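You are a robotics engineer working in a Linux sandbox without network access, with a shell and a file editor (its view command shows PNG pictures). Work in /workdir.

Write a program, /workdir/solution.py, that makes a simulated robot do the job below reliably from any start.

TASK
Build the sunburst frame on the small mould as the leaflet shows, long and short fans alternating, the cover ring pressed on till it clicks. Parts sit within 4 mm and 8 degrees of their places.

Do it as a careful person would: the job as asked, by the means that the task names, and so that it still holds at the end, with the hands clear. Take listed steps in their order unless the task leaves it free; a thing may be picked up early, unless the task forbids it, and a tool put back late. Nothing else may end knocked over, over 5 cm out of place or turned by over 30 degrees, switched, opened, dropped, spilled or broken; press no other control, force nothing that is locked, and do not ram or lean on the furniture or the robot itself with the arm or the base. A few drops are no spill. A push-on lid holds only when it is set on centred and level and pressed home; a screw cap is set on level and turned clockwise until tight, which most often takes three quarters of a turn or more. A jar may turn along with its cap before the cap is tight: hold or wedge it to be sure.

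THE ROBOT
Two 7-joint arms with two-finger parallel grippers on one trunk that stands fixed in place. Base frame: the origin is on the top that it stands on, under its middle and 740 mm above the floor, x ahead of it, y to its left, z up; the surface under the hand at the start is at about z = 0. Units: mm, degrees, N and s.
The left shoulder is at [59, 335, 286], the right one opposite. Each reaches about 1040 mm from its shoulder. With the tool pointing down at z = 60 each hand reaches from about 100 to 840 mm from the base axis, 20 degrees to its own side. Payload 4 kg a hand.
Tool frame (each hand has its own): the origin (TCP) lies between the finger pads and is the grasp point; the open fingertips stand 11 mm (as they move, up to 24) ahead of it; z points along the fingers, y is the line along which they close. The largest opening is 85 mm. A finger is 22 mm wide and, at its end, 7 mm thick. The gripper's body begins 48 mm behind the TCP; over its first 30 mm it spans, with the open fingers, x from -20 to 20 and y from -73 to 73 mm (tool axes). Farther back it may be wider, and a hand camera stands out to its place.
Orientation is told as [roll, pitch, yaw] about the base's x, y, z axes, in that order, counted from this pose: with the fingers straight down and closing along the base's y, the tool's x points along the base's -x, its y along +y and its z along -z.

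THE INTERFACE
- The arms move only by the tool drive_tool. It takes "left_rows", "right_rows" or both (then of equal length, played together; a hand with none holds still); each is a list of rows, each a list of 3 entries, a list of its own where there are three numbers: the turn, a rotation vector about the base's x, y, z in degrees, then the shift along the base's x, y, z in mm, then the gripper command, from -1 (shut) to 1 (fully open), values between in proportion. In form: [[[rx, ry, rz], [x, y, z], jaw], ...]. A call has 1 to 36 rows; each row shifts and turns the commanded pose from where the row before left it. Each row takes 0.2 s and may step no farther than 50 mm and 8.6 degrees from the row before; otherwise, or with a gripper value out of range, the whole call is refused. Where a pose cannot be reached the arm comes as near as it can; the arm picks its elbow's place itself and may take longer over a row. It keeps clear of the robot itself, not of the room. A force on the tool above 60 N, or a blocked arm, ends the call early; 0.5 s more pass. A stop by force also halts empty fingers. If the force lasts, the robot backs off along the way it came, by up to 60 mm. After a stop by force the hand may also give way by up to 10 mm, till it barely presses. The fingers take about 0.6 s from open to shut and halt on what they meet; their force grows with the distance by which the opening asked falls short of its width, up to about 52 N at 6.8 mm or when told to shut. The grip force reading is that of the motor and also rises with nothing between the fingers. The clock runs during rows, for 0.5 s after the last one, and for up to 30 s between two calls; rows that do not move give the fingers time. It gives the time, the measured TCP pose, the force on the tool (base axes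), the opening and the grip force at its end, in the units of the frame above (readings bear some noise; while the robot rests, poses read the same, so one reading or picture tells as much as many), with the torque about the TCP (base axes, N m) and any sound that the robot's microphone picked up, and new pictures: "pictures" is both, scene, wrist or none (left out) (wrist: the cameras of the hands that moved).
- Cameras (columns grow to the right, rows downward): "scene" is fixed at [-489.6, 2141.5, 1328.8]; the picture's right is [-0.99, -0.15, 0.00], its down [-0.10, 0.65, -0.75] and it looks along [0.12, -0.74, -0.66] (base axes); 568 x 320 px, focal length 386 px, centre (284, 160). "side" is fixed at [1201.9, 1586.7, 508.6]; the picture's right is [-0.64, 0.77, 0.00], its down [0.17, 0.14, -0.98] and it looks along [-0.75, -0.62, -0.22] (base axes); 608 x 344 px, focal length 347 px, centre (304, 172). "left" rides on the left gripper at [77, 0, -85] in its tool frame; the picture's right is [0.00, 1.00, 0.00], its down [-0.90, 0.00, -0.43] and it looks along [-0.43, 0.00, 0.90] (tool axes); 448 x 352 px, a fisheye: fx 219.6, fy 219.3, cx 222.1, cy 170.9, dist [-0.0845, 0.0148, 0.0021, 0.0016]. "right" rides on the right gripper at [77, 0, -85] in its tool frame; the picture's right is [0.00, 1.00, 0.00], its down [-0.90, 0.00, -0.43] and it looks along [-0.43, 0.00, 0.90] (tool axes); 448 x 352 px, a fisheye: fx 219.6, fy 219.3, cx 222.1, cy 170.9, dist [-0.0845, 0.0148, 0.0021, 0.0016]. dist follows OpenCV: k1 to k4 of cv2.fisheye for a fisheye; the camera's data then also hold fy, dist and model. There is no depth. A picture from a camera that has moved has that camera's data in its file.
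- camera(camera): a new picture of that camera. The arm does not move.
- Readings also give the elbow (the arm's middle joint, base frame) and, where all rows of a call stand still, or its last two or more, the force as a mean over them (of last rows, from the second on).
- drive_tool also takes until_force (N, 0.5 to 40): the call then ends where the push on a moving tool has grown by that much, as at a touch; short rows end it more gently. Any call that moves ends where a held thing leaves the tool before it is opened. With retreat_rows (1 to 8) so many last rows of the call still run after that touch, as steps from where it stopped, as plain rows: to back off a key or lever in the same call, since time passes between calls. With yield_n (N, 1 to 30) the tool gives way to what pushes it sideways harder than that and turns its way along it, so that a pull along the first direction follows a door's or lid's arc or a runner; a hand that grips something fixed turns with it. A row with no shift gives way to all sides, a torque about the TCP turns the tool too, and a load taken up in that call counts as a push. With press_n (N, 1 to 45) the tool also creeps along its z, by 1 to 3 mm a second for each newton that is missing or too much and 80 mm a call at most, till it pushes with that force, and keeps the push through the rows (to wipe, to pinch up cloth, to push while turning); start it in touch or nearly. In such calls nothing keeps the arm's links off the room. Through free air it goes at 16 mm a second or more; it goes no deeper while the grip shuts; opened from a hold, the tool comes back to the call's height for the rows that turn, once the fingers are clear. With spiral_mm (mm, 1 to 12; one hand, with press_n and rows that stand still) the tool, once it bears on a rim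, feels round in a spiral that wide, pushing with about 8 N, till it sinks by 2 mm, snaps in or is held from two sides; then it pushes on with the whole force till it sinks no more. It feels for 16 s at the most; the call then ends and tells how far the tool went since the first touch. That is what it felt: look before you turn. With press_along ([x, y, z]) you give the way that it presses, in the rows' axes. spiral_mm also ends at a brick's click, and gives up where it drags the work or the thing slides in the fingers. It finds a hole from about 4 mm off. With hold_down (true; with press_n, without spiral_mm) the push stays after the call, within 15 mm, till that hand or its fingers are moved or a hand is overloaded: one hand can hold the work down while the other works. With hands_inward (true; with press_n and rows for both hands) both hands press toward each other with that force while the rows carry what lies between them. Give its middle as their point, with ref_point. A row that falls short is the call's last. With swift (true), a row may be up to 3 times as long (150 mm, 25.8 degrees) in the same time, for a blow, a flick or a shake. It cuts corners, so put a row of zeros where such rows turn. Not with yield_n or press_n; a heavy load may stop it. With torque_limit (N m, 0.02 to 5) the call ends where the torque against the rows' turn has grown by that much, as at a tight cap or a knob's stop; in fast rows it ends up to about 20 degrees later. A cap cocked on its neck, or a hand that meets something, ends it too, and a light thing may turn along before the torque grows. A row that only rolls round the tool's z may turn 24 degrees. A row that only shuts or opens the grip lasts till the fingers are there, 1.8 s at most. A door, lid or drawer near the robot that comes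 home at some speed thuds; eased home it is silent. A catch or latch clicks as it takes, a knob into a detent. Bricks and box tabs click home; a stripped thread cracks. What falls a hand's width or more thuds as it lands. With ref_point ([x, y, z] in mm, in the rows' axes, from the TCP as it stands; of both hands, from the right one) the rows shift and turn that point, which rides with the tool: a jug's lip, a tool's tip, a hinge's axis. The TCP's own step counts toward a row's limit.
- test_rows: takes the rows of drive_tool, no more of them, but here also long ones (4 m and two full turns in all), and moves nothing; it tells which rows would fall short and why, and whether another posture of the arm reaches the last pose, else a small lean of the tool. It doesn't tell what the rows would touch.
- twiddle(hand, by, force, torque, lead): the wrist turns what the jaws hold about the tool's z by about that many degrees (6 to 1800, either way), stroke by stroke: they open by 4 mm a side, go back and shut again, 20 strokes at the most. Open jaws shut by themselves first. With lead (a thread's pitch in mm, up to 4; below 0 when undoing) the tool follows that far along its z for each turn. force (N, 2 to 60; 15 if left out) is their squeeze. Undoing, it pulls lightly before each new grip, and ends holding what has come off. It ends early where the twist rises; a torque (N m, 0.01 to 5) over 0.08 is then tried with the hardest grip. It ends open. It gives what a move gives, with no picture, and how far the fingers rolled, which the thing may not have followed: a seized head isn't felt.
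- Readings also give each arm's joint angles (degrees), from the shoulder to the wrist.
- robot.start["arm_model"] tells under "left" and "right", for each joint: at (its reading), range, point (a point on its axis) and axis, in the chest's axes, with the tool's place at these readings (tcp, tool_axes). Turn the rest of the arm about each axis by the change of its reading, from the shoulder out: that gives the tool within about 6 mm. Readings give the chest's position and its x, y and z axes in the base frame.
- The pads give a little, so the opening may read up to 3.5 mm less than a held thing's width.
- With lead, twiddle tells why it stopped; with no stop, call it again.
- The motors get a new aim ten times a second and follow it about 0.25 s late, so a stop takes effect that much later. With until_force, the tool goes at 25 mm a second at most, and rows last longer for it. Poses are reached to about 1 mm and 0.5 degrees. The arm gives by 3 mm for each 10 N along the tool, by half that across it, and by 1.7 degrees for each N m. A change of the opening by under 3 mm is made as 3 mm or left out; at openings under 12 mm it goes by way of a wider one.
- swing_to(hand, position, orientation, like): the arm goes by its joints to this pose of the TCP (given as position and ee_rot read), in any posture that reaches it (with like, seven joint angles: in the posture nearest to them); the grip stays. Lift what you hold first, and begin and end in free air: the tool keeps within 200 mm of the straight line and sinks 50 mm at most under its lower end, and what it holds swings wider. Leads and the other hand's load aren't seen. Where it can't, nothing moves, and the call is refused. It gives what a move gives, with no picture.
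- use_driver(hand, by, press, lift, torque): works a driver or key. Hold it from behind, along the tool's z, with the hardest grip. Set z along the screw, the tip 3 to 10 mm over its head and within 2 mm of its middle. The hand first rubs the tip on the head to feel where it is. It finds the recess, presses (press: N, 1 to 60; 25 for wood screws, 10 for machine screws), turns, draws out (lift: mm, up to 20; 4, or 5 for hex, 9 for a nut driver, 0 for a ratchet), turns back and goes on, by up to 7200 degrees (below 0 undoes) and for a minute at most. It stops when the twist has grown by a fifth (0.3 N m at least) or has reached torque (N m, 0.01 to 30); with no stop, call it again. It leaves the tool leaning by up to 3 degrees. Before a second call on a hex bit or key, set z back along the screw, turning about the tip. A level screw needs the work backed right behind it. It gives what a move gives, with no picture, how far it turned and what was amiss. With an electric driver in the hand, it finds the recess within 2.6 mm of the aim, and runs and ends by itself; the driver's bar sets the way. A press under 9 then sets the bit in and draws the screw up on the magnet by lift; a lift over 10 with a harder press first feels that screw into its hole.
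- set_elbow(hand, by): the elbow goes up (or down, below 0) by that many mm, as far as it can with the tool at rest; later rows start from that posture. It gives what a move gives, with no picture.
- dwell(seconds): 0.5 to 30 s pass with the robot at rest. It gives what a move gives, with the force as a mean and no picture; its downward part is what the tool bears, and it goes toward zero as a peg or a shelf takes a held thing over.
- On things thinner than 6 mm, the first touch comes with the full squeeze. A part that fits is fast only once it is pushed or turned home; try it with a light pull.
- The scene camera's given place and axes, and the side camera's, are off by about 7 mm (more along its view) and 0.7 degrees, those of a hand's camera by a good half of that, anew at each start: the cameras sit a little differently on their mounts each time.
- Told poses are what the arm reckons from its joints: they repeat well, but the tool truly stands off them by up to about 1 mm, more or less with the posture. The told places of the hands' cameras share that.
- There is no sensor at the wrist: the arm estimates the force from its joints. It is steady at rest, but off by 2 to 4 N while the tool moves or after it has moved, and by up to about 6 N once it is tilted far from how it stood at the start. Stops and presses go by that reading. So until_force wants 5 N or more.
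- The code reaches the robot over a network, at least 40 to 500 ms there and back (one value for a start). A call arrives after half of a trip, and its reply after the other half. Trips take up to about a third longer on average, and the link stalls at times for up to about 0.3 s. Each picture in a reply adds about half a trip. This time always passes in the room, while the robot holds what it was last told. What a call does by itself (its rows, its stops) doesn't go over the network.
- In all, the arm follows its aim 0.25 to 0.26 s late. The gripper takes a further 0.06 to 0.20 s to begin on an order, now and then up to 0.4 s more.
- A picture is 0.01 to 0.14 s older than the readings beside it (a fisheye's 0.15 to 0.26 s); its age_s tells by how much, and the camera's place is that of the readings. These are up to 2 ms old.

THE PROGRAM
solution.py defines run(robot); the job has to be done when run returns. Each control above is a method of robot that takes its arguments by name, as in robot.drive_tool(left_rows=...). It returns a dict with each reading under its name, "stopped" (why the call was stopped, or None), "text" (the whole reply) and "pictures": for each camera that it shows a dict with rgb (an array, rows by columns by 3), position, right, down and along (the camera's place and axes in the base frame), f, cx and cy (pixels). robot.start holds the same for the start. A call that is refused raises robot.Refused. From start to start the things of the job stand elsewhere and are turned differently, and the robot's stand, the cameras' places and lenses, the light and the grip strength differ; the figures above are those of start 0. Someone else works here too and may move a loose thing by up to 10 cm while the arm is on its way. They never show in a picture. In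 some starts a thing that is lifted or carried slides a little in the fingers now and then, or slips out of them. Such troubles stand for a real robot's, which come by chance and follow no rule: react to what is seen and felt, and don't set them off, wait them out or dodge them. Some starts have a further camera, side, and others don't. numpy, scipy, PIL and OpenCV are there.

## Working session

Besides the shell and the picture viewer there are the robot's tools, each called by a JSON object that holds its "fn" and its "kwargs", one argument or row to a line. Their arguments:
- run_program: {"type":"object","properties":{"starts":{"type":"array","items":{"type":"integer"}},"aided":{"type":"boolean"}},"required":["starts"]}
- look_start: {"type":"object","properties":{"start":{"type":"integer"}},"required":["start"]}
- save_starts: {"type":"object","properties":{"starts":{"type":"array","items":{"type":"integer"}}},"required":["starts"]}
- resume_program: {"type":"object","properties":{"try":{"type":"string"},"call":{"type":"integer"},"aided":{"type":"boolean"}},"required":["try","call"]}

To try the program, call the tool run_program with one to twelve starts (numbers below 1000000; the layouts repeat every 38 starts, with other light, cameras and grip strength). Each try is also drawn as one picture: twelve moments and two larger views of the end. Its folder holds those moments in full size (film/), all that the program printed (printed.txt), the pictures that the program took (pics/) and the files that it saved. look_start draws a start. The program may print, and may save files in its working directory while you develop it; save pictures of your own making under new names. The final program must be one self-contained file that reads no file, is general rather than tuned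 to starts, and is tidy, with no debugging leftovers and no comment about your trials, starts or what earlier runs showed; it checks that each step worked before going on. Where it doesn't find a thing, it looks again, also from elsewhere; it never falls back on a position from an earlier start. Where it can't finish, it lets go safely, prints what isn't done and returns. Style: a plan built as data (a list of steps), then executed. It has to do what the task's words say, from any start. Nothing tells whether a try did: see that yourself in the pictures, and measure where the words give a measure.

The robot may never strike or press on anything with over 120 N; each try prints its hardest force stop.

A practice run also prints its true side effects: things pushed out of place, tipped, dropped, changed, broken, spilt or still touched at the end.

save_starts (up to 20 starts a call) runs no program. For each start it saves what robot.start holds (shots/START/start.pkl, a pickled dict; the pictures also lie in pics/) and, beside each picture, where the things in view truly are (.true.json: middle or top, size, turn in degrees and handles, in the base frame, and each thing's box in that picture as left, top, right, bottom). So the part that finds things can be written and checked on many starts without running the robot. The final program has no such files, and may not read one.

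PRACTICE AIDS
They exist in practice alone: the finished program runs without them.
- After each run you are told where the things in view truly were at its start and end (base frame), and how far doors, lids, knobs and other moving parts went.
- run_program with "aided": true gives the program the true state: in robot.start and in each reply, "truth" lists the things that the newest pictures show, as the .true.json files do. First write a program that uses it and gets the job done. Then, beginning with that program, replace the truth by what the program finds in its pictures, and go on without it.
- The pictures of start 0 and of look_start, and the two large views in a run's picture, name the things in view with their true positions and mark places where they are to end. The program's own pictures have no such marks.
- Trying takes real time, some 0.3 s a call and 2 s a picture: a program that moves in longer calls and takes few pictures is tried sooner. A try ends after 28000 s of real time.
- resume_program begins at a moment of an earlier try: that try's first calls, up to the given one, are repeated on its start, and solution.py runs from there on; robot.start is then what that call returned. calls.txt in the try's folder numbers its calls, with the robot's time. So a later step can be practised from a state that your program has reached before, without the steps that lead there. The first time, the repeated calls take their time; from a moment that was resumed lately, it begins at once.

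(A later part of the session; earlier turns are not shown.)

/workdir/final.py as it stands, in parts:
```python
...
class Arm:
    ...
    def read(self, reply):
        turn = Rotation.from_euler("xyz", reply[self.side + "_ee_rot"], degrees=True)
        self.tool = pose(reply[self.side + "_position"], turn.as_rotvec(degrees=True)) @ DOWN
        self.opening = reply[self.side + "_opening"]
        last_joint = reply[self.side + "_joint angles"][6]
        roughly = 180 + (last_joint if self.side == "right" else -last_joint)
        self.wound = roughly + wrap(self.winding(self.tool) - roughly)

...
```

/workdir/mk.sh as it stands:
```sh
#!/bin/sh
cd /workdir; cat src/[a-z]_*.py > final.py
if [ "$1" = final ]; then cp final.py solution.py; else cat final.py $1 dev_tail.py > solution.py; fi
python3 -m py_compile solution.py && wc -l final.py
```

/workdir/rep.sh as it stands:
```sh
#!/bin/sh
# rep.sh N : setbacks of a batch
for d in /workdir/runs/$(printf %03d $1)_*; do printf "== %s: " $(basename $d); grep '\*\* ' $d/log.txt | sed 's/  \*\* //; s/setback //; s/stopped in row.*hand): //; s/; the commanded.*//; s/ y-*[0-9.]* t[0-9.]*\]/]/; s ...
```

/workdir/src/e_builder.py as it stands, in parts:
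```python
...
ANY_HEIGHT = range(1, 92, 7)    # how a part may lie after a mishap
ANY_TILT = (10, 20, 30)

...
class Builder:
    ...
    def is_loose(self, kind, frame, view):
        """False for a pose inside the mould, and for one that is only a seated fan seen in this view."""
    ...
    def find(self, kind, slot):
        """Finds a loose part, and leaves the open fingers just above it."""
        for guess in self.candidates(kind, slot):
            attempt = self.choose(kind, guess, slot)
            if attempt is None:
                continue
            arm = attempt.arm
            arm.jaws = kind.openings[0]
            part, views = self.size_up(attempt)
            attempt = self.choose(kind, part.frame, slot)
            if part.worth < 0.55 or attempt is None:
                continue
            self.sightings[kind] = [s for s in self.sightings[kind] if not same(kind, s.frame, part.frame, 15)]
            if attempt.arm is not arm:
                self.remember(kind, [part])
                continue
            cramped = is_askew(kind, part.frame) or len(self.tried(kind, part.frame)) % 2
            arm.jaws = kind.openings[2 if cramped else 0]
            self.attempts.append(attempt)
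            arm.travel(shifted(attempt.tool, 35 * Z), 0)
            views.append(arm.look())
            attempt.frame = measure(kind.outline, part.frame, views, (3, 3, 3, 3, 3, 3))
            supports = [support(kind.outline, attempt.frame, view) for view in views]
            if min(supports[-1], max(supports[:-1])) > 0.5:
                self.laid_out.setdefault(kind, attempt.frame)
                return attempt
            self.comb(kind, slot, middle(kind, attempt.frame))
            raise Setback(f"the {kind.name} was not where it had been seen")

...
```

View /workdir/v/o.png

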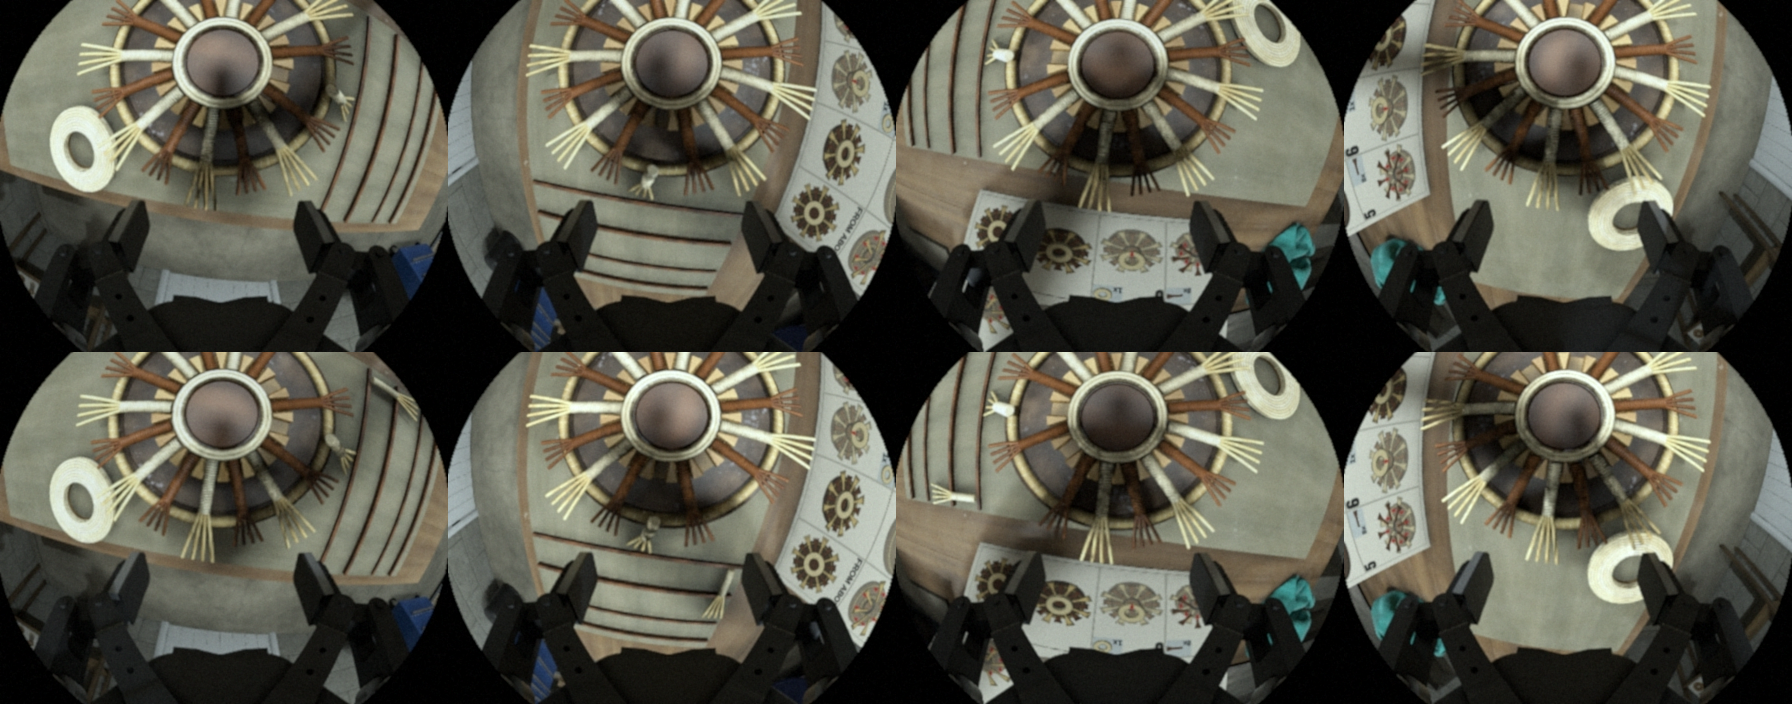

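```bash
cd /workdir && python3 - <<'EOF'
p='src/e_builder.py'; s=open(p).read()
def rep(a,b):
    global s
    assert s.count(a)==1,(s.count(a),a)
    s=s.replace(a,b)
rep('ANY_TILT = (10, 20, 30)','ANY_TILT = (10, 20, 30, 40)')
rep('''            if part.worth < 0.55 or attempt is None:
''','''            if part.worth < 0.55 or attempt is None or not self.is_loose(kind, part.frame, views[0]):
''')
open(p,'w').write(s)
EOF
./mk.sh; awk 'length>120' final.py; grep -n "def is_loose" -A12 final.py
```

```text
1189 final.py
704:    def is_loose(self, kind, frame, view):
705-        """False for a pose inside the mould, and for one that is only a seated fan seen in this view."""
706-        if self.centre is None:
707-            return True
708-        eye, at = view.camera[:3, 3], middle(kind, frame)
709-        if at[2] < 45 and norm((at - self.centre[:3, 3])[:2]) < 110:
710-            return False
711-        seats = [self.seat(kind, slot) for placed, slot in self.placed if placed is kind]
712-        return not any(same(kind, shifted(frame, (eye - at) * (seat[2, 3] - at[2]) / (eye[2] - at[2])), seat, 10)
713-                       for seat in seats)
714-
715-    def detect(self, kind, views, around, half, heights, tilts=()):
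716-        """The loose parts of a kind around a point. Of several views, two have to show a part."""
```

{"fn": "run_program", "kwargs": {
  "starts": [520,521,522,523,524,525,526,527,528,529,530,531]
}}

```text
start 520: the program ran to its end; ended at 777 s after 432 calls; force stops 0; side effects: none; picture: runs/033_start520/film.png
truly, at the start (base frame, mm): outer hoop middle [528.0, -342.0, 15.0], turned 90.0 degrees; slotted ring middle [528.0, -342.0, 18.0], turned 90.0 degrees; long ray fan middle [727.0, 215.0, 22.0], turned 90.0 degrees; long ray fan middle [685.0, 215.0, 22.0], turned 90.0 degrees; long ray fan middle [643.0, 215.0, 22.0], turned 90.0 degrees; long ray fan middle [601.0, 215.0, 22.0], turned 90.0 degrees; long ray fan middle [559.0, 215.0, 22.0], turned 90.0 degrees; long ray fan middle [517.0, 215.0, 22.0], turned 90.0 degrees; long ray fan middle [475.0, 215.0, 22.0], turned 90.0 degrees; long ray fan middle [433.0, 215.0, 22.0], turned 90.0 degrees; short ray fan middle [727.0, 346.0, 22.0], turned 90.0 degrees; short ray fan middle [685.0, 346.0, 22.0], turned 90.0 degrees; short ray fan middle [643.0, 346.0, 22.0], turned 90.0 degrees; short ray fan middle [601.0, 345.0, 22.0], turned 90.0 degrees; short ray fan middle [559.0, 345.0, 22.0], turned 90.0 degrees; short ray fan middle [517.0, 345.0, 22.0], turned 90.0 degrees
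truly, at the end (base frame, mm): outer hoop middle [556.0, -20.0, 60.0], turned 90.0 degrees; slotted ring middle [555.0, -20.0, 66.0], turned 90.0 degrees; long ray fan middle [484.0, -92.0, 68.0], turned -134.0 degrees; long ray fan middle [454.0, -20.0, 68.0], turned 180.0 degrees; long ray fan middle [484.0, 51.0, 68.0], turned 135.0 degrees; long ray fan middle [555.0, 81.0, 68.0], turned 90.0 degrees; long ray fan middle [556.0, -121.0, 68.0], turned -89.0 degrees; long ray fan middle [627.0, -91.0, 68.0], turned -44.0 degrees; long ray fan middle [656.0, -20.0, 68.0], turned -1.0 degrees; long ray fan middle [626.0, 52.0, 68.0], turned 45.0 degrees; short ray fan middle [640.0, 16.0, 68.0], turned 23.0 degrees; short ray fan middle [640.0, -54.0, 68.0], turned -22.0 degrees; short ray fan middle [470.0, 15.0, 68.0], turned 158.0 degrees; short ray fan middle [520.0, 64.0, 68.0], turned 113.0 degrees; short ray fan middle [471.0, -55.0, 68.0], turned -157.0 degrees; short ray fan middle [590.0, -104.0, 68.0], turned -68.0 degrees
The sunburst frame is built.

start 521: the program ran to its end; ended at 929 s after 470 calls; force stops 0; side effects: none; picture: runs/033_start521/film.png
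truly, at the start (base frame, mm): outer hoop middle [528.0, -342.0, 15.0], turned 90.0 degrees; slotted ring middle [528.0, -342.0, 18.0], turned 90.0 degrees; long ray fan middle [727.0, 216.0, 22.0], turned 90.0 degrees; long ray fan middle [685.0, 216.0, 22.0], turned 90.0 degrees; long ray fan middle [643.0, 216.0, 22.0], turned 90.0 degrees; long ray fan middle [601.0, 216.0, 22.0], turned 90.0 degrees; long ray fan middle [559.0, 216.0, 22.0], turned 90.0 degrees; long ray fan middle [517.0, 216.0, 22.0], turned 90.0 degrees; long ray fan middle [475.0, 216.0, 22.0], turned 90.0 degrees; long ray fan middle [433.0, 216.0, 22.0], turned 90.0 degrees; short ray fan middle [727.0, 346.0, 22.0], turned 90.0 degrees; short ray fan middle [685.0, 346.0, 22.0], turned 90.0 degrees; short ray fan middle [643.0, 346.0, 22.0], turned 90.0 degrees; short ray fan middle [601.0, 346.0, 22.0], turned 90.0 degrees; short ray fan middle [559.0, 346.0, 22.0], turned 90.0 degrees; short ray fan middle [517.0, 346.0, 22.0], turned 90.0 degrees
truly, at the end (base frame, mm): outer hoop middle [556.0, -20.0, 60.0], turned 90.0 degrees; slotted ring middle [556.0, -20.0, 66.0], turned 90.0 degrees; long ray fan middle [485.0, -91.0, 68.0], turned -135.0 degrees; long ray fan middle [456.0, -20.0, 68.0], turned 180.0 degrees; long ray fan middle [485.0, 51.0, 68.0], turned 135.0 degrees; long ray fan middle [555.0, 81.0, 68.0], turned 91.0 degrees; long ray fan middle [556.0, -120.0, 68.0], turned -90.0 degrees; long ray fan middle [628.0, -91.0, 68.0], turned -45.0 degrees; long ray fan middle [657.0, -20.0, 68.0], turned -1.0 degrees; long ray fan middle [627.0, 51.0, 68.0], turned 45.0 degrees; short ray fan middle [521.0, 64.0, 68.0], turned 113.0 degrees; short ray fan middle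 [472.0, -55.0, 68.0], turned -157.0 degrees; short ray fan middle [473.0, 14.0, 68.0], turned 158.0 degrees; short ray fan middle [522.0, -104.0, 68.0], turned -112.0 degrees; short ray fan middle [640.0, 15.0, 68.0], turned 23.0 degrees; short ray fan middle [591.0, -104.0, 68.0], turned -68.0 degrees
The sunburst frame is built.

start 522: the program ran to its end; ended at 951 s after 494 calls; force stops 0; side effects: none; picture: runs/033_start522/film.png
truly, at the start (base frame, mm): outer hoop middle [686.0, -222.0, 15.0], turned 135.0 degrees; slotted ring middle [686.0, -222.0, 18.0], turned 135.0 degrees; long ray fan middle [432.0, 313.0, 22.0], turned 135.0 degrees; long ray fan middle [403.0, 283.0, 22.0], turned 135.0 degrees; long ray fan middle [373.0, 253.0, 22.0], turned 135.0 degrees; long ray fan middle [343.0, 224.0, 22.0], turned 135.0 degrees; long ray fan middle [314.0, 194.0, 22.0], turned 135.0 degrees; long ray fan middle [284.0, 164.0, 22.0], turned 135.0 degrees; long ray fan middle [254.0, 135.0, 22.0], turned 135.0 degrees; long ray fan middle [225.0, 105.0, 22.0], turned 135.0 degrees; short ray fan middle [340.0, 405.0, 22.0], turned 135.0 degrees; short ray fan middle [311.0, 375.0, 22.0], turned 135.0 degrees; short ray fan middle [281.0, 345.0, 22.0], turned 135.0 degrees; short ray fan middle [251.0, 316.0, 22.0], turned 135.0 degrees; short ray fan middle [222.0, 286.0, 22.0], turned 135.0 degrees; short ray fan middle [192.0, 256.0, 22.0], turned 135.0 degrees
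truly, at the end (base frame, mm): outer hoop middle [478.0, 25.0, 60.0], turned 135.0 degrees; slotted ring middle [476.0, 25.0, 66.0], turned 135.0 degrees; long ray fan middle [406.0, 96.0, 68.0], turned 135.0 degrees; long ray fan middle [377.0, 25.0, 68.0], turned -180.0 degrees; long ray fan middle [406.0, -46.0, 68.0], turned -134.0 degrees; long ray fan middle [477.0, -76.0, 68.0], turned -89.0 degrees; long ray fan middle [547.0, -45.0, 68.0], turned -45.0 degrees; long ray fan middle [576.0, 25.0, 68.0], turned 0.0 degrees; long ray fan middle [548.0, 96.0, 68.0], turned 45.0 degrees; long ray fan middle [476.0, 125.0, 68.0], turned 90.0 degrees; short ray fan middle [393.0, 60.0, 68.0], turned 158.0 degrees; short ray fan middle [511.0, 109.0, 68.0], turned 67.0 degrees; short ray fan middle [394.0, -9.0, 68.0], turned -157.0 degrees; short ray fan middle [511.0, -59.0, 68.0], turned -67.0 degrees; short ray fan middle [442.0, -58.0, 68.0], turned -111.0 degrees; short ray fan middle [560.0, -10.0, 68.0], turned -23.0 degrees
The sunburst frame is built.

start 523: the program ran to its end; ended at 765 s after 442 calls; force stops 0; side effects: none; picture: runs/033_start523/film.png
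truly, at the start (base frame, mm): outer hoop middle [528.0, -342.0, 15.0], turned 90.0 degrees; slotted ring middle [528.0, -342.0, 18.0], turned 90.0 degrees; long ray fan middle [727.0, 215.0, 22.0], turned 90.0 degrees; long ray fan middle [685.0, 215.0, 22.0], turned 90.0 degrees; long ray fan middle [643.0, 215.0, 22.0], turned 90.0 degrees; long ray fan middle [601.0, 215.0, 22.0], turned 90.0 degrees; long ray fan middle [559.0, 215.0, 22.0], turned 90.0 degrees; long ray fan middle [517.0, 215.0, 22.0], turned 90.0 degrees; long ray fan middle [475.0, 215.0, 22.0], turned 90.0 degrees; long ray fan middle [433.0, 215.0, 22.0], turned 90.0 degrees; short ray fan middle [727.0, 346.0, 22.0], turned 90.0 degrees; short ray fan middle [685.0, 346.0, 22.0], turned 90.0 degrees; short ray fan middle [643.0, 346.0, 22.0], turned 90.0 degrees; short ray fan middle [601.0, 345.0, 22.0], turned 90.0 degrees; short ray fan middle [559.0, 345.0, 22.0], turned 90.0 degrees; short ray fan middle [517.0, 345.0, 22.0], turned 90.0 degrees
truly, at the end (base frame, mm): outer hoop middle [557.0, -20.0, 60.0], turned 90.0 degrees; slotted ring middle [554.0, -19.0, 66.0], turned 90.0 degrees; long ray fan middle [482.0, -91.0, 68.0], turned -135.0 degrees; long ray fan middle [454.0, -20.0, 68.0], turned -179.0 degrees; long ray fan middle [483.0, 52.0, 68.0], turned 135.0 degrees; long ray fan middle [554.0, 82.0, 68.0], turned 90.0 degrees; long ray fan middle [555.0, -121.0, 68.0], turned -89.0 degrees; long ray fan middle [626.0, -91.0, 68.0], turned -45.0 degrees; long ray fan middle [655.0, -19.0, 68.0], turned 0.0 degrees; long ray fan middle [626.0, 52.0, 68.0], turned 44.0 degrees; short ray fan middle [519.0, 64.0, 68.0], turned 114.0 degrees; short ray fan middle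 [638.0, 15.0, 68.0], turned 22.0 degrees; short ray fan middle [471.0, 15.0, 68.0], turned 158.0 degrees; short ray fan middle [520.0, -103.0, 68.0], turned -112.0 degrees; short ray fan middle [471.0, -54.0, 68.0], turned -157.0 degrees; short ray fan middle [590.0, -104.0, 68.0], turned -67.0 degrees
The sunburst frame is built.

start 524: the program ran to its end; ended at 862 s after 425 calls; force stops 0; side effects: none; picture: runs/033_start524/film.png
truly, at the start (base frame, mm): outer hoop middle [478.0, -342.0, 15.0], turned 90.0 degrees; slotted ring middle [478.0, -342.0, 18.0], turned 90.0 degrees; long ray fan middle [677.0, 215.0, 22.0], turned 90.0 degrees; long ray fan middle [635.0, 215.0, 22.0], turned 90.0 degrees; long ray fan middle [593.0, 215.0, 22.0], turned 90.0 degrees; long ray fan middle [551.0, 215.0, 22.0], turned 90.0 degrees; long ray fan middle [509.0, 215.0, 22.0], turned 90.0 degrees; long ray fan middle [467.0, 215.0, 22.0], turned 90.0 degrees; long ray fan middle [425.0, 215.0, 22.0], turned 90.0 degrees; long ray fan middle [383.0, 215.0, 22.0], turned 90.0 degrees; short ray fan middle [677.0, 346.0, 22.0], turned 90.0 degrees; short ray fan middle [635.0, 346.0, 22.0], turned 90.0 degrees; short ray fan middle [593.0, 346.0, 22.0], turned 90.0 degrees; short ray fan middle [551.0, 345.0, 22.0], turned 90.0 degrees; short ray fan middle [509.0, 345.0, 22.0], turned 90.0 degrees; short ray fan middle [467.0, 345.0, 22.0], turned 90.0 degrees
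truly, at the end (base frame, mm): outer hoop middle [506.0, -20.0, 60.0], turned 90.0 degrees; slotted ring middle [506.0, -19.0, 66.0], turned 90.0 degrees; long ray fan middle [505.0, -119.0, 68.0], turned -91.0 degrees; long ray fan middle [435.0, -90.0, 68.0], turned -135.0 degrees; long ray fan middle [406.0, -19.0, 68.0], turned 180.0 degrees; long ray fan middle [435.0, 52.0, 68.0], turned 135.0 degrees; long ray fan middle [506.0, 82.0, 68.0], turned 90.0 degrees; long ray fan middle [576.0, -90.0, 68.0], turned -46.0 degrees; long ray fan middle [607.0, -19.0, 68.0], turned -1.0 degrees; long ray fan middle [577.0, 52.0, 68.0], turned 45.0 degrees; short ray fan middle [590.0, -54.0, 68.0], turned -23.0 degrees; short ray fan middle [541.0, -103.0, 68.0], turned -68.0 degrees; short ray fan middle [471.0, -102.0, 68.0], turned -113.0 degrees; short ray fan middle [423.0, 15.0, 68.0], turned 158.0 degrees; short ray fan middle [471.0, 64.0, 68.0], turned 112.0 degrees; short ray fan middle [422.0, -54.0, 68.0], turned -157.0 degrees
The sunburst frame is built.

start 525: the program ran to its end; ended at 735 s after 424 calls; force stops 0; side effects: none; picture: runs/033_start525/film.png
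truly, at the start (base frame, mm): outer hoop middle [478.0, -342.0, 15.0], turned 90.0 degrees; slotted ring middle [478.0, -342.0, 18.0], turned 90.0 degrees; long ray fan middle [677.0, 215.0, 22.0], turned 90.0 degrees; long ray fan middle [635.0, 215.0, 22.0], turned 90.0 degrees; long ray fan middle [593.0, 215.0, 22.0], turned 90.0 degrees; long ray fan middle [551.0, 215.0, 22.0], turned 90.0 degrees; long ray fan middle [509.0, 215.0, 22.0], turned 90.0 degrees; long ray fan middle [467.0, 215.0, 22.0], turned 90.0 degrees; long ray fan middle [425.0, 215.0, 22.0], turned 90.0 degrees; long ray fan middle [383.0, 215.0, 22.0], turned 90.0 degrees; short ray fan middle [677.0, 345.0, 22.0], turned 90.0 degrees; short ray fan middle [635.0, 345.0, 22.0], turned 90.0 degrees; short ray fan middle [593.0, 345.0, 22.0], turned 90.0 degrees; short ray fan middle [551.0, 345.0, 22.0], turned 90.0 degrees; short ray fan middle [509.0, 345.0, 22.0], turned 90.0 degrees; short ray fan middle [467.0, 345.0, 22.0], turned 90.0 degrees
truly, at the end (base frame, mm): outer hoop middle [507.0, -20.0, 60.0], turned 90.0 degrees; slotted ring middle [505.0, -19.0, 66.0], turned 90.0 degrees; long ray fan middle [434.0, -90.0, 68.0], turned -135.0 degrees; long ray fan middle [404.0, -19.0, 68.0], turned -179.0 degrees; long ray fan middle [434.0, 52.0, 68.0], turned 135.0 degrees; long ray fan middle [504.0, 82.0, 68.0], turned 90.0 degrees; long ray fan middle [505.0, -119.0, 68.0], turned -90.0 degrees; long ray fan middle [576.0, -89.0, 68.0], turned -45.0 degrees; long ray fan middle [605.0, -18.0, 68.0], turned 0.0 degrees; long ray fan middle [575.0, 51.0, 68.0], turned 44.0 degrees; short ray fan middle [588.0, 16.0, 68.0], turned 22.0 degrees; short ray fan middle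 [588.0, -53.0, 68.0], turned -23.0 degrees; short ray fan middle [421.0, 16.0, 68.0], turned 158.0 degrees; short ray fan middle [470.0, 64.0, 68.0], turned 113.0 degrees; short ray fan middle [422.0, -53.0, 68.0], turned -157.0 degrees; short ray fan middle [540.0, -102.0, 68.0], turned -67.0 degrees
The sunburst frame is built.

start 526: the program ran to its end; ended at 801 s after 409 calls; force stops 0; side effects: none; picture: runs/033_start526/film.png
truly, at the start (base frame, mm): outer hoop middle [528.0, -342.0, 15.0], turned 90.0 degrees; slotted ring middle [528.0, -342.0, 18.0], turned 90.0 degrees; long ray fan middle [727.0, 216.0, 22.0], turned 90.0 degrees; long ray fan middle [685.0, 216.0, 22.0], turned 90.0 degrees; long ray fan middle [643.0, 216.0, 22.0], turned 90.0 degrees; long ray fan middle [601.0, 216.0, 22.0], turned 90.0 degrees; long ray fan middle [559.0, 216.0, 22.0], turned 90.0 degrees; long ray fan middle [517.0, 216.0, 22.0], turned 90.0 degrees; long ray fan middle [475.0, 216.0, 22.0], turned 90.0 degrees; long ray fan middle [433.0, 216.0, 22.0], turned 90.0 degrees; short ray fan middle [727.0, 346.0, 22.0], turned 90.0 degrees; short ray fan middle [685.0, 346.0, 22.0], turned 90.0 degrees; short ray fan middle [643.0, 346.0, 22.0], turned 90.0 degrees; short ray fan middle [601.0, 346.0, 22.0], turned 90.0 degrees; short ray fan middle [559.0, 346.0, 22.0], turned 90.0 degrees; short ray fan middle [517.0, 346.0, 22.0], turned 90.0 degrees
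truly, at the end (base frame, mm): outer hoop middle [556.0, -19.0, 60.0], turned 90.0 degrees; slotted ring middle [555.0, -18.0, 66.0], turned 90.0 degrees; long ray fan middle [556.0, -120.0, 68.0], turned -90.0 degrees; long ray fan middle [484.0, -90.0, 68.0], turned -135.0 degrees; long ray fan middle [455.0, -19.0, 68.0], turned -179.0 degrees; long ray fan middle [485.0, 52.0, 68.0], turned 135.0 degrees; long ray fan middle [555.0, 81.0, 68.0], turned 91.0 degrees; long ray fan middle [627.0, -90.0, 68.0], turned -45.0 degrees; long ray fan middle [655.0, -19.0, 68.0], turned 0.0 degrees; long ray fan middle [627.0, 51.0, 68.0], turned 43.0 degrees; short ray fan middle [521.0, 64.0, 68.0], turned 113.0 degrees; short ray fan middle [473.0, 16.0, 68.0], turned 158.0 degrees; short ray fan middle [472.0, -53.0, 68.0], turned -158.0 degrees; short ray fan middle [590.0, -103.0, 68.0], turned -68.0 degrees; short ray fan middle [521.0, -102.0, 68.0], turned -113.0 degrees; short ray fan middle [639.0, -54.0, 68.0], turned -23.0 degrees
The sunburst frame is built.

start 527: the program ran to its end; ended at 1346 s after 629 calls; force stops 0; side effects: none; picture: runs/033_start527/film.png
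truly, at the start (base frame, mm): outer hoop middle [428.0, -392.0, 15.0], turned 90.0 degrees; slotted ring middle [428.0, -392.0, 18.0], turned 90.0 degrees; long ray fan middle [627.0, 166.0, 22.0], turned 90.0 degrees; long ray fan middle [585.0, 166.0, 22.0], turned 90.0 degrees; long ray fan middle [543.0, 166.0, 22.0], turned 90.0 degrees; long ray fan middle [501.0, 166.0, 22.0], turned 90.0 degrees; long ray fan middle [459.0, 166.0, 22.0], turned 90.0 degrees; long ray fan middle [417.0, 166.0, 22.0], turned 90.0 degrees; long ray fan middle [375.0, 166.0, 22.0], turned 90.0 degrees; long ray fan middle [333.0, 166.0, 22.0], turned 90.0 degrees; short ray fan middle [627.0, 296.0, 22.0], turned 90.0 degrees; short ray fan middle [585.0, 296.0, 22.0], turned 90.0 degrees; short ray fan middle [543.0, 296.0, 22.0], turned 90.0 degrees; short ray fan middle [501.0, 296.0, 22.0], turned 90.0 degrees; short ray fan middle [459.0, 296.0, 22.0], turned 90.0 degrees; short ray fan middle [417.0, 296.0, 22.0], turned 90.0 degrees
truly, at the end (base frame, mm): outer hoop middle [456.0, -70.0, 60.0], turned 90.0 degrees; slotted ring middle [455.0, -69.0, 66.0], turned 90.0 degrees; long ray fan middle [526.0, -140.0, 68.0], turned -45.0 degrees; long ray fan middle [455.0, -170.0, 68.0], turned -90.0 degrees; long ray fan middle [454.0, 31.0, 68.0], turned 91.0 degrees; long ray fan middle [385.0, -140.0, 68.0], turned -134.0 degrees; long ray fan middle [355.0, -70.0, 68.0], turned -180.0 degrees; long ray fan middle [384.0, 1.0, 68.0], turned 135.0 degrees; long ray fan middle [526.0, 3.0, 68.0], turned 46.0 degrees; long ray fan middle [556.0, -68.0, 68.0], turned 1.0 degrees; short ray fan middle [419.0, 15.0, 68.0], turned 113.0 degrees; short ray fan middle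 [490.0, -153.0, 68.0], turned -67.0 degrees; short ray fan middle [370.0, -35.0, 68.0], turned 159.0 degrees; short ray fan middle [539.0, -104.0, 68.0], turned -22.0 degrees; short ray fan middle [370.0, -105.0, 68.0], turned -157.0 degrees; short ray fan middle [540.0, -33.0, 68.0], turned 23.0 degrees
Stopped: no short fan was found. Not done: lay a short fan in slot 15; check the fans; set the cover ring on; check the fans under the cover ring; press the cover ring till it clicks; check the frame

start 528: the program ran to its end; ended at 824 s after 425 calls; force stops 0; side effects: none; picture: runs/033_start528/film.png
truly, at the start (base frame, mm): outer hoop middle [528.0, -342.0, 15.0], turned 90.0 degrees; slotted ring middle [528.0, -342.0, 18.0], turned 90.0 degrees; long ray fan middle [727.0, 215.0, 22.0], turned 90.0 degrees; long ray fan middle [685.0, 215.0, 22.0], turned 90.0 degrees; long ray fan middle [643.0, 215.0, 22.0], turned 90.0 degrees; long ray fan middle [601.0, 215.0, 22.0], turned 90.0 degrees; long ray fan middle [559.0, 215.0, 22.0], turned 90.0 degrees; long ray fan middle [517.0, 215.0, 22.0], turned 90.0 degrees; long ray fan middle [475.0, 215.0, 22.0], turned 90.0 degrees; long ray fan middle [433.0, 215.0, 22.0], turned 90.0 degrees; short ray fan middle [727.0, 346.0, 22.0], turned 90.0 degrees; short ray fan middle [685.0, 346.0, 22.0], turned 90.0 degrees; short ray fan middle [643.0, 346.0, 22.0], turned 90.0 degrees; short ray fan middle [601.0, 345.0, 22.0], turned 90.0 degrees; short ray fan middle [559.0, 345.0, 22.0], turned 90.0 degrees; short ray fan middle [517.0, 345.0, 22.0], turned 90.0 degrees
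truly, at the end (base frame, mm): outer hoop middle [557.0, -20.0, 60.0], turned 90.0 degrees; slotted ring middle [555.0, -19.0, 66.0], turned 90.0 degrees; long ray fan middle [485.0, -90.0, 68.0], turned -133.0 degrees; long ray fan middle [455.0, -19.0, 68.0], turned -179.0 degrees; long ray fan middle [484.0, 53.0, 68.0], turned 135.0 degrees; long ray fan middle [556.0, 82.0, 68.0], turned 89.0 degrees; long ray fan middle [556.0, -119.0, 68.0], turned -89.0 degrees; long ray fan middle [626.0, -90.0, 68.0], turned -45.0 degrees; long ray fan middle [656.0, -19.0, 68.0], turned -1.0 degrees; long ray fan middle [627.0, 53.0, 68.0], turned 44.0 degrees; short ray fan middle [639.0, 16.0, 68.0], turned 21.0 degrees; short ray fan middle [641.0, -54.0, 68.0], turned -23.0 degrees; short ray fan middle [590.0, -102.0, 68.0], turned -68.0 degrees; short ray fan middle [522.0, -102.0, 68.0], turned -111.0 degrees; short ray fan middle [521.0, 64.0, 68.0], turned 112.0 degrees; short ray fan middle [472.0, -53.0, 68.0], turned -157.0 degrees
The sunburst frame is built.

start 529: the program ran to its end; ended at 814 s after 429 calls; force stops 0; side effects: none; picture: runs/033_start529/film.png
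truly, at the start (base frame, mm): outer hoop middle [528.0, -242.0, 15.0], turned 90.0 degrees; slotted ring middle [528.0, -242.0, 18.0], turned 90.0 degrees; long ray fan middle [727.0, 315.0, 22.0], turned 90.0 degrees; long ray fan middle [685.0, 315.0, 22.0], turned 90.0 degrees; long ray fan middle [643.0, 315.0, 22.0], turned 90.0 degrees; long ray fan middle [601.0, 315.0, 22.0], turned 90.0 degrees; long ray fan middle [559.0, 315.0, 22.0], turned 90.0 degrees; long ray fan middle [517.0, 315.0, 22.0], turned 90.0 degrees; long ray fan middle [475.0, 315.0, 22.0], turned 90.0 degrees; long ray fan middle [433.0, 315.0, 22.0], turned 90.0 degrees; short ray fan middle [727.0, 446.0, 22.0], turned 90.0 degrees; short ray fan middle [685.0, 446.0, 22.0], turned 90.0 degrees; short ray fan middle [643.0, 446.0, 22.0], turned 90.0 degrees; short ray fan middle [601.0, 445.0, 22.0], turned 90.0 degrees; short ray fan middle [559.0, 445.0, 22.0], turned 90.0 degrees; short ray fan middle [517.0, 445.0, 22.0], turned 90.0 degrees
truly, at the end (base frame, mm): outer hoop middle [556.0, 81.0, 60.0], turned 90.0 degrees; slotted ring middle [554.0, 81.0, 66.0], turned 90.0 degrees; long ray fan middle [482.0, 9.0, 68.0], turned -135.0 degrees; long ray fan middle [454.0, 81.0, 68.0], turned 179.0 degrees; long ray fan middle [483.0, 152.0, 68.0], turned 134.0 degrees; long ray fan middle [555.0, 181.0, 68.0], turned 88.0 degrees; long ray fan middle [554.0, -20.0, 68.0], turned -90.0 degrees; long ray fan middle [625.0, 10.0, 68.0], turned -44.0 degrees; long ray fan middle [655.0, 81.0, 68.0], turned 1.0 degrees; long ray fan middle [625.0, 152.0, 68.0], turned 45.0 degrees; short ray fan middle [589.0, 164.0, 68.0], turned 67.0 degrees; short ray fan middle [639.0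, 115.0, 68.0], turned 21.0 degrees; short ray fan middle [637.0, 46.0, 68.0], turned -22.0 degrees; short ray fan middle [468.0, 116.0, 68.0], turned 157.0 degrees; short ray fan middle [520.0, 164.0, 68.0], turned 111.0 degrees; short ray fan middle [471.0, 46.0, 68.0], turned -158.0 degrees
The sunburst frame is built.

start 530: the program ran to its end; ended at 713 s after 408 calls; force stops 0; side effects: none; picture: runs/033_start530/film.png
truly, at the start (base frame, mm): outer hoop middle [528.0, -342.0, 15.0], turned 90.0 degrees; slotted ring middle [528.0, -342.0, 18.0], turned 90.0 degrees; long ray fan middle [727.0, 216.0, 22.0], turned 90.0 degrees; long ray fan middle [685.0, 216.0, 22.0], turned 90.0 degrees; long ray fan middle [643.0, 216.0, 22.0], turned 90.0 degrees; long ray fan middle [601.0, 216.0, 22.0], turned 90.0 degrees; long ray fan middle [559.0, 216.0, 22.0], turned 90.0 degrees; long ray fan middle [517.0, 216.0, 22.0], turned 90.0 degrees; long ray fan middle [475.0, 216.0, 22.0], turned 90.0 degrees; long ray fan middle [433.0, 216.0, 22.0], turned 90.0 degrees; short ray fan middle [727.0, 346.0, 22.0], turned 90.0 degrees; short ray fan middle [685.0, 346.0, 22.0], turned 90.0 degrees; short ray fan middle [643.0, 346.0, 22.0], turned 90.0 degrees; short ray fan middle [601.0, 346.0, 22.0], turned 90.0 degrees; short ray fan middle [559.0, 346.0, 22.0], turned 90.0 degrees; short ray fan middle [517.0, 346.0, 22.0], turned 90.0 degrees
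truly, at the end (base frame, mm): outer hoop middle [557.0, -19.0, 60.0], turned 90.0 degrees; slotted ring middle [555.0, -18.0, 66.0], turned 90.0 degrees; long ray fan middle [456.0, -19.0, 68.0], turned -179.0 degrees; long ray fan middle [485.0, 52.0, 68.0], turned 135.0 degrees; long ray fan middle [555.0, 82.0, 68.0], turned 91.0 degrees; long ray fan middle [485.0, -90.0, 68.0], turned -134.0 degrees; long ray fan middle [626.0, 52.0, 68.0], turned 45.0 degrees; long ray fan middle [556.0, -118.0, 68.0], turned -90.0 degrees; long ray fan middle [627.0, -90.0, 68.0], turned -45.0 degrees; long ray fan middle [655.0, -18.0, 68.0], turned 0.0 degrees; short ray fan middle [590.0, 65.0, 68.0], turned 67.0 degrees; short ray fan middle [638.0, -53.0, 68.0], turned -23.0 degrees; short ray fan middle [521.0, 64.0, 68.0], turned 113.0 degrees; short ray fan middle [639.0, 16.0, 68.0], turned 22.0 degrees; short ray fan middle [472.0, 16.0, 68.0], turned 159.0 degrees; short ray fan middle [590.0, -102.0, 68.0], turned -67.0 degrees
The sunburst frame is built.

start 531: the program ran to its end; ended at 715 s after 408 calls; force stops 0; side effects: none; picture: runs/033_start531/film.png
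truly, at the start (base frame, mm): outer hoop middle [528.0, -342.0, 15.0], turned 90.0 degrees; slotted ring middle [528.0, -342.0, 18.0], turned 90.0 degrees; long ray fan middle [727.0, 216.0, 22.0], turned 90.0 degrees; long ray fan middle [685.0, 216.0, 22.0], turned 90.0 degrees; long ray fan middle [643.0, 216.0, 22.0], turned 90.0 degrees; long ray fan middle [601.0, 216.0, 22.0], turned 90.0 degrees; long ray fan middle [559.0, 216.0, 22.0], turned 90.0 degrees; long ray fan middle [517.0, 216.0, 22.0], turned 90.0 degrees; long ray fan middle [475.0, 216.0, 22.0], turned 90.0 degrees; long ray fan middle [433.0, 216.0, 22.0], turned 90.0 degrees; short ray fan middle [727.0, 346.0, 22.0], turned 90.0 degrees; short ray fan middle [685.0, 346.0, 22.0], turned 90.0 degrees; short ray fan middle [643.0, 346.0, 22.0], turned 90.0 degrees; short ray fan middle [601.0, 346.0, 22.0], turned 90.0 degrees; short ray fan middle [559.0, 346.0, 22.0], turned 90.0 degrees; short ray fan middle [517.0, 346.0, 22.0], turned 90.0 degrees
truly, at the end (base frame, mm): outer hoop middle [557.0, -20.0, 60.0], turned 90.0 degrees; slotted ring middle [556.0, -19.0, 66.0], turned 90.0 degrees; long ray fan middle [483.0, -92.0, 68.0], turned -135.0 degrees; long ray fan middle [453.0, -20.0, 68.0], turned -179.0 degrees; long ray fan middle [483.0, 52.0, 68.0], turned 136.0 degrees; long ray fan middle [555.0, 81.0, 68.0], turned 91.0 degrees; long ray fan middle [555.0, -120.0, 68.0], turned -92.0 degrees; long ray fan middle [626.0, -91.0, 68.0], turned -47.0 degrees; long ray fan middle [656.0, -19.0, 68.0], turned 0.0 degrees; long ray fan middle [626.0, 52.0, 68.0], turned 46.0 degrees; short ray fan middle [520.0, 65.0, 68.0], turned 113.0 degrees; short ray fan middle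 [471.0, 15.0, 68.0], turned 158.0 degrees; short ray fan middle [471.0, -54.0, 68.0], turned -158.0 degrees; short ray fan middle [590.0, 64.0, 68.0], turned 68.0 degrees; short ray fan middle [521.0, -103.0, 68.0], turned -113.0 degrees; short ray fan middle [639.0, 16.0, 68.0], turned 23.0 degrees
The sunburst frame is built.
```

```bash
cd /workdir && ./rep.sh 33 && python3 t48.py 033 && f=runs/033_start527/log.txt; n=$(grep -n '\*\* ' $f | head -1 | cut -d: -f1); sed -n "$((n-14)),\$p" $f | grep -v 'measure track\|camera' | grep -v '^  #.* n[0-9]* \[' | cut -c1-210 | head -70
```

```text
== 033_start520: 
== 033_start521: slotted ring was not where it had been seen;fingers did not get around short;

== 033_start522: 
== 033_start523: held thing left tool;

== 033_start524: 
== 033_start525: 
== 033_start526: 
== 033_start527: fingers did not get around short;

== 033_start528: 
== 033_start529: hoop was not where it had been seen;

== 033_start530: 
== 033_start531: 
10
check - pred(+28) [-0.57  0.47] [0.4  0.53]
check - pred(end) [-0.86  0.38 -0.06] [0.39 0.32 0.45]
inhand d [ 0.45  0.3  -0.49] [0.44 0.39 2.13]
check - ring [-0.25  0.63] [0.39 0.31]
pred(+28) - ring [0.32 0.16] [0.27 0.52]
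   detect short fan 0.79[298.0 264.9 4.8 y99.4 t4.8]
   measure find short fan [297.5 265.4 3.3 y99.2 t5.5] d [ 0.5  0.1 -1.3] [ 0.6 -0.3 -0.2] sup 0.59 0.78 0.79 0.72
take short fan [297.5 265.4 3.3 y99.2 t5.5] [32.0 0.0 15.2 y180.0 t0.0] 3
  #349 t618 r n9 until_force=8 [292.9, 296.7, 33.5] [0.1, -2.1, 99.0] Fz 1.3 op 19.2 stopped in row 9 (right hand): the force on the tool changed by as much as was asked; the comma 
  #351 t622 r n9 until_force=8 [293.8, 287.3, 33.7] [0.0, -2.2, 99.5] Fz 0.7 op 19.2 stopped in row 9 (right hand): the force on the tool changed by as much as was asked; the comma 
  #353 t625 r n9 until_force=8 [295.7, 278.9, 33.7] [0.1, -2.1, 99.0] Fz 2.1 op 19.2 stopped in row 8 (right hand): the force on the tool changed by as much as was asked; the comma 
  #355 t629 r n9 until_force=8 [296.2, 270.9, 33.5] [-0.2, -2.1, 99.3] Fz -0.8 op 19.2 stopped in row 9 (right hand): the force on the tool changed by as much as was asked; the comma 
  #356 t631 r n6 until_force=20 [274.6, 266.8, 24.3] [-0.2, -2.1, 99.3] Fz -0.4 op 19.2  
  ** setback the fingers did not get around the short fan
  !! take Setback('the fingers did not get around the short fan')
comb short fan 15 [272.67814396 280.49543659  29.67349893]
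  #360 t646 swing right [390.2, -555.6, 359.9] [0.0, 0.2, 180.0] [-33.4, 11.7, 1.6, 83.4, -0.5, 84.7, 35.0] None
   measure sits short fan [470.6 -26.9 68.8 y67.1 t0.0] d [-1.  -0.5  0.8] [ 0.   0.  -0.9] sup 0.00 0.16 0.18
  !! not seated short fan 15
note_strays short fan [272.67814396 280.49543659  29.67349893]
   detect short fan 0.85[270.1 265.2 3.2 y79.8 t8.5]
find short fan 15
   detect short fan
   measure far short fan [670.2 189.0 8.5 y-166.2 t0.0] d [ 0.3 -3.2 -0.1] [-0.  -0.   2.3] sup 0.15
   detect short fan 0.47[415.2 174.4 6.6 y-0.0 t0.0] 0.54[472.0 174.0 4.7 y-179.2 t0.0] 0.45[329.6 174.2 6.8 y-0.4 t0.0] 0.42[534.0 176.0 7.4 y-0.7 t0.0]
   measure far short fan [495.7 295.1 19.8 y-86.4 t0.0] d [0. 0. 0.] [ 0.  0. -0.] sup 0.00
  #372 t678 swing left [394.8, 546.3, 359.9] [-0.1, -0.1, 180.0] [-30.9, 11.7, 2.6, 83.5, -0.4, 84.9, 33.5] None
   detect short fan
   measure far short fan [415.0 -318.3 23.7 y-125.3 t0.0] d [0. 0. 0.] [0. 0. 0.] sup 0.00
  #376 t687 swing right [389.6, -556.2, 360.2] [-0.1, 0.1, -179.9] [-31.8, 11.8, 3.7, 83.3, -0.9, 84.9, 35.6] None
   detect short fan 0.42[420.5 175.2 6.0 y-0.5 t0.0]
   measure far short fan [580.4 257.4 18.1 y-179.3 t0.0] d [ 1.4 -1.2  0.2] [0.  0.  1.9] sup 0.17
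   detect short fan
   measure far short fan [537.9 255.9 24.5 y-0.2 t0.0] d [1.  4.  0.2] [ 0.   0.  -2.4] sup 0.18
survey short fan (380, 280, 0)
   detect cover ring
   detect long fan 0.54[351.6 -31.9 26.6 y-108.2 t0.0]
   detect short fan 0.69[269.9 264.7 3.5 y79.7 t0.0] 0.47[325.5 -115.0 71.1 y19.4 t0.0] 0.43[361.2 177.6 16.4 y178.1 t0.0] 0.50[334.8 -0.4 79.7 y-31.1 t0.0] 0.41[466.5 -7.4 82.7 y95.5 t0.0] 0.43[421.7 -68.2 69.
   detect short fan
   measure far short fan [333.6 -3.0 79.4 y-28.6 t0.0] d [ 0.3 -0.9 -0.3] [0.  0.  2.5] sup 0.11
   detect short fan
   measure far short fan [461.6 -1.2 83.5 y91.6 t0.0] d [6.5 1.2 0.8] [ 0.   0.  -3.9] sup 0.03
   detect short fan
   measure far short fan [325.5 -114.0 68.3 y19.5 t0.0] d [ 0.4  1.1 -2.8] [0.  0.  0.1] sup 0.37
   detect short fan 0.41[415.7 26.3 23.1 y100.1 t0.0]
   measure far short fan [417.3 -70.7 70.7 y44.5 t0.0] d [-4.9  0.9  0.8] [ 0.   0.  -0.6] sup 0.24
   detect short fan 0.89[272.4 265.7 8.6 y80.6 t0.0] 0.50[171.3 94.5 9.9 y53.5 t0.0] 0.45[384.3 263.4 8.9 y0.7 t0.0]
   measure far short fan [358.5 177.5 16.4 y179.0 t0.0] d [ 2.7  0.8 -0. ] [0.  0.  0.8] sup 0.27
survey short fan (560, 280, 0)
   detect cover ring
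   detect long fan
   detect short fan 0.66[266.4 265.1 0.8 y78.5 t0.0] 0.44[416.3 63.0 73.2 y-78.3 t0.0] 0.44[365.0 177.6 15.8 y179.0 t0.0] 0.54[466.3 65.9 56.9 y-18.9 t0.0] 0.45[455.8 -31.3 78.4 y-42.9 t0.0] 0.48[326.8 -119.1 7
   detect short fan
   measure far short fan [458.4 -30.4 82.1 y-46.0 t0.0] d [ 1.2 -0.1  3.7] [ 0.   0.  -3.1] sup 0.26
   detect short fan
   measure far short fan [329.1 -121.4 75.3 y25.0 t0.0] d [ 1.2 -2.3  1.3] [0. 0. 1.] sup 0.47
   detect short fan
   detect short fan
   measure far short fan [413.6 62.5 73.1 y-77.1 t0.0] d [-0.1 -1.8 -0.1] [0.  0.  1.2] sup 0.35
   detect short fan 0.40[572.2 116.8 21.7 y-3.7 t0.0]
   measure far short fan [464.7 64.8 56.7 y-17.0 t0.0] d [-1.2 -0.  -0.2] [0.  0.  1.9] sup 0.00
   detect short fan 0.91[272.1 265.7 7.7 y80.6 t0.0] 0.41[278.9 320.0 3.8 y-98.8 t0.0]
   measure far short fan [355.4 182.3 8.3 y-178.5 t0.0] d [ 9.6 -2.4 -7.5] [0.  0.  2.5] sup 0.29
survey short fan (380, 0, 0)
   detect cover ring 0.93[584.8 -254.0 8.9 y0.0 t0.0]
   detect long fan 0.52[445.1 -10.5 25.6 y83.2 t0.0] 0.43[307.8 326.7 19.8 y4.0 t0.0]
   detect short fan 0.67[268.8 268.0 3.2 y80.1 t0.0] 0.56[367.7 321.1 14.3 y-177.8 t0.0] 0.43[359.4 181.3 13.8 y-178.6 t0.0] 0.44[312.1 180.3 14.0 y0.2 t0.0] 0.51[493.5 319.2 16.6 y-2.7 t0.0] 0.51[335.4 320.5 1
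   detect short fan 0.87[271.9 264.9 3.9 y80.8 t0.0] 0.50[388.3 320.6 9.0 y1.1 t0.0]
   measure far short fan [368.3 320.8 14.2 y-179.6 t0.0] d [-0.7 -1.1 -0. ] [ 0.   0.  -1.7] sup 0.25
   detect short fan 0.41[576.6 181.7 21.8 y4.7 t0.0] 0.41[643.7 181.3 21.2 y174.2 t0.0]
   measure far short fan [493.3 320.1 16.2 y-5.0 t0.0] d [-0.2 -1.  -0.5] [ 0.   0.  -2.3] sup 0.15
   detect short fan 0.86[272.5 264.5 4.9 y80.4 t0.0]
   measure far short fan [336.7 321.6 15.0 y-3.7 t0.0] d [ 1.3 -0.3 -0.1] [ 0.   0.  -1.8] sup 0.17
   detect short fan 0.87[272.1 264.4 8.3 y80.4 t0.0]
   measure far short fan [309.9 180.7 14.1 y0.6 t0.0] d [-2.2  0.7  0.1] [0.  0.  0.3] sup 0.24
```

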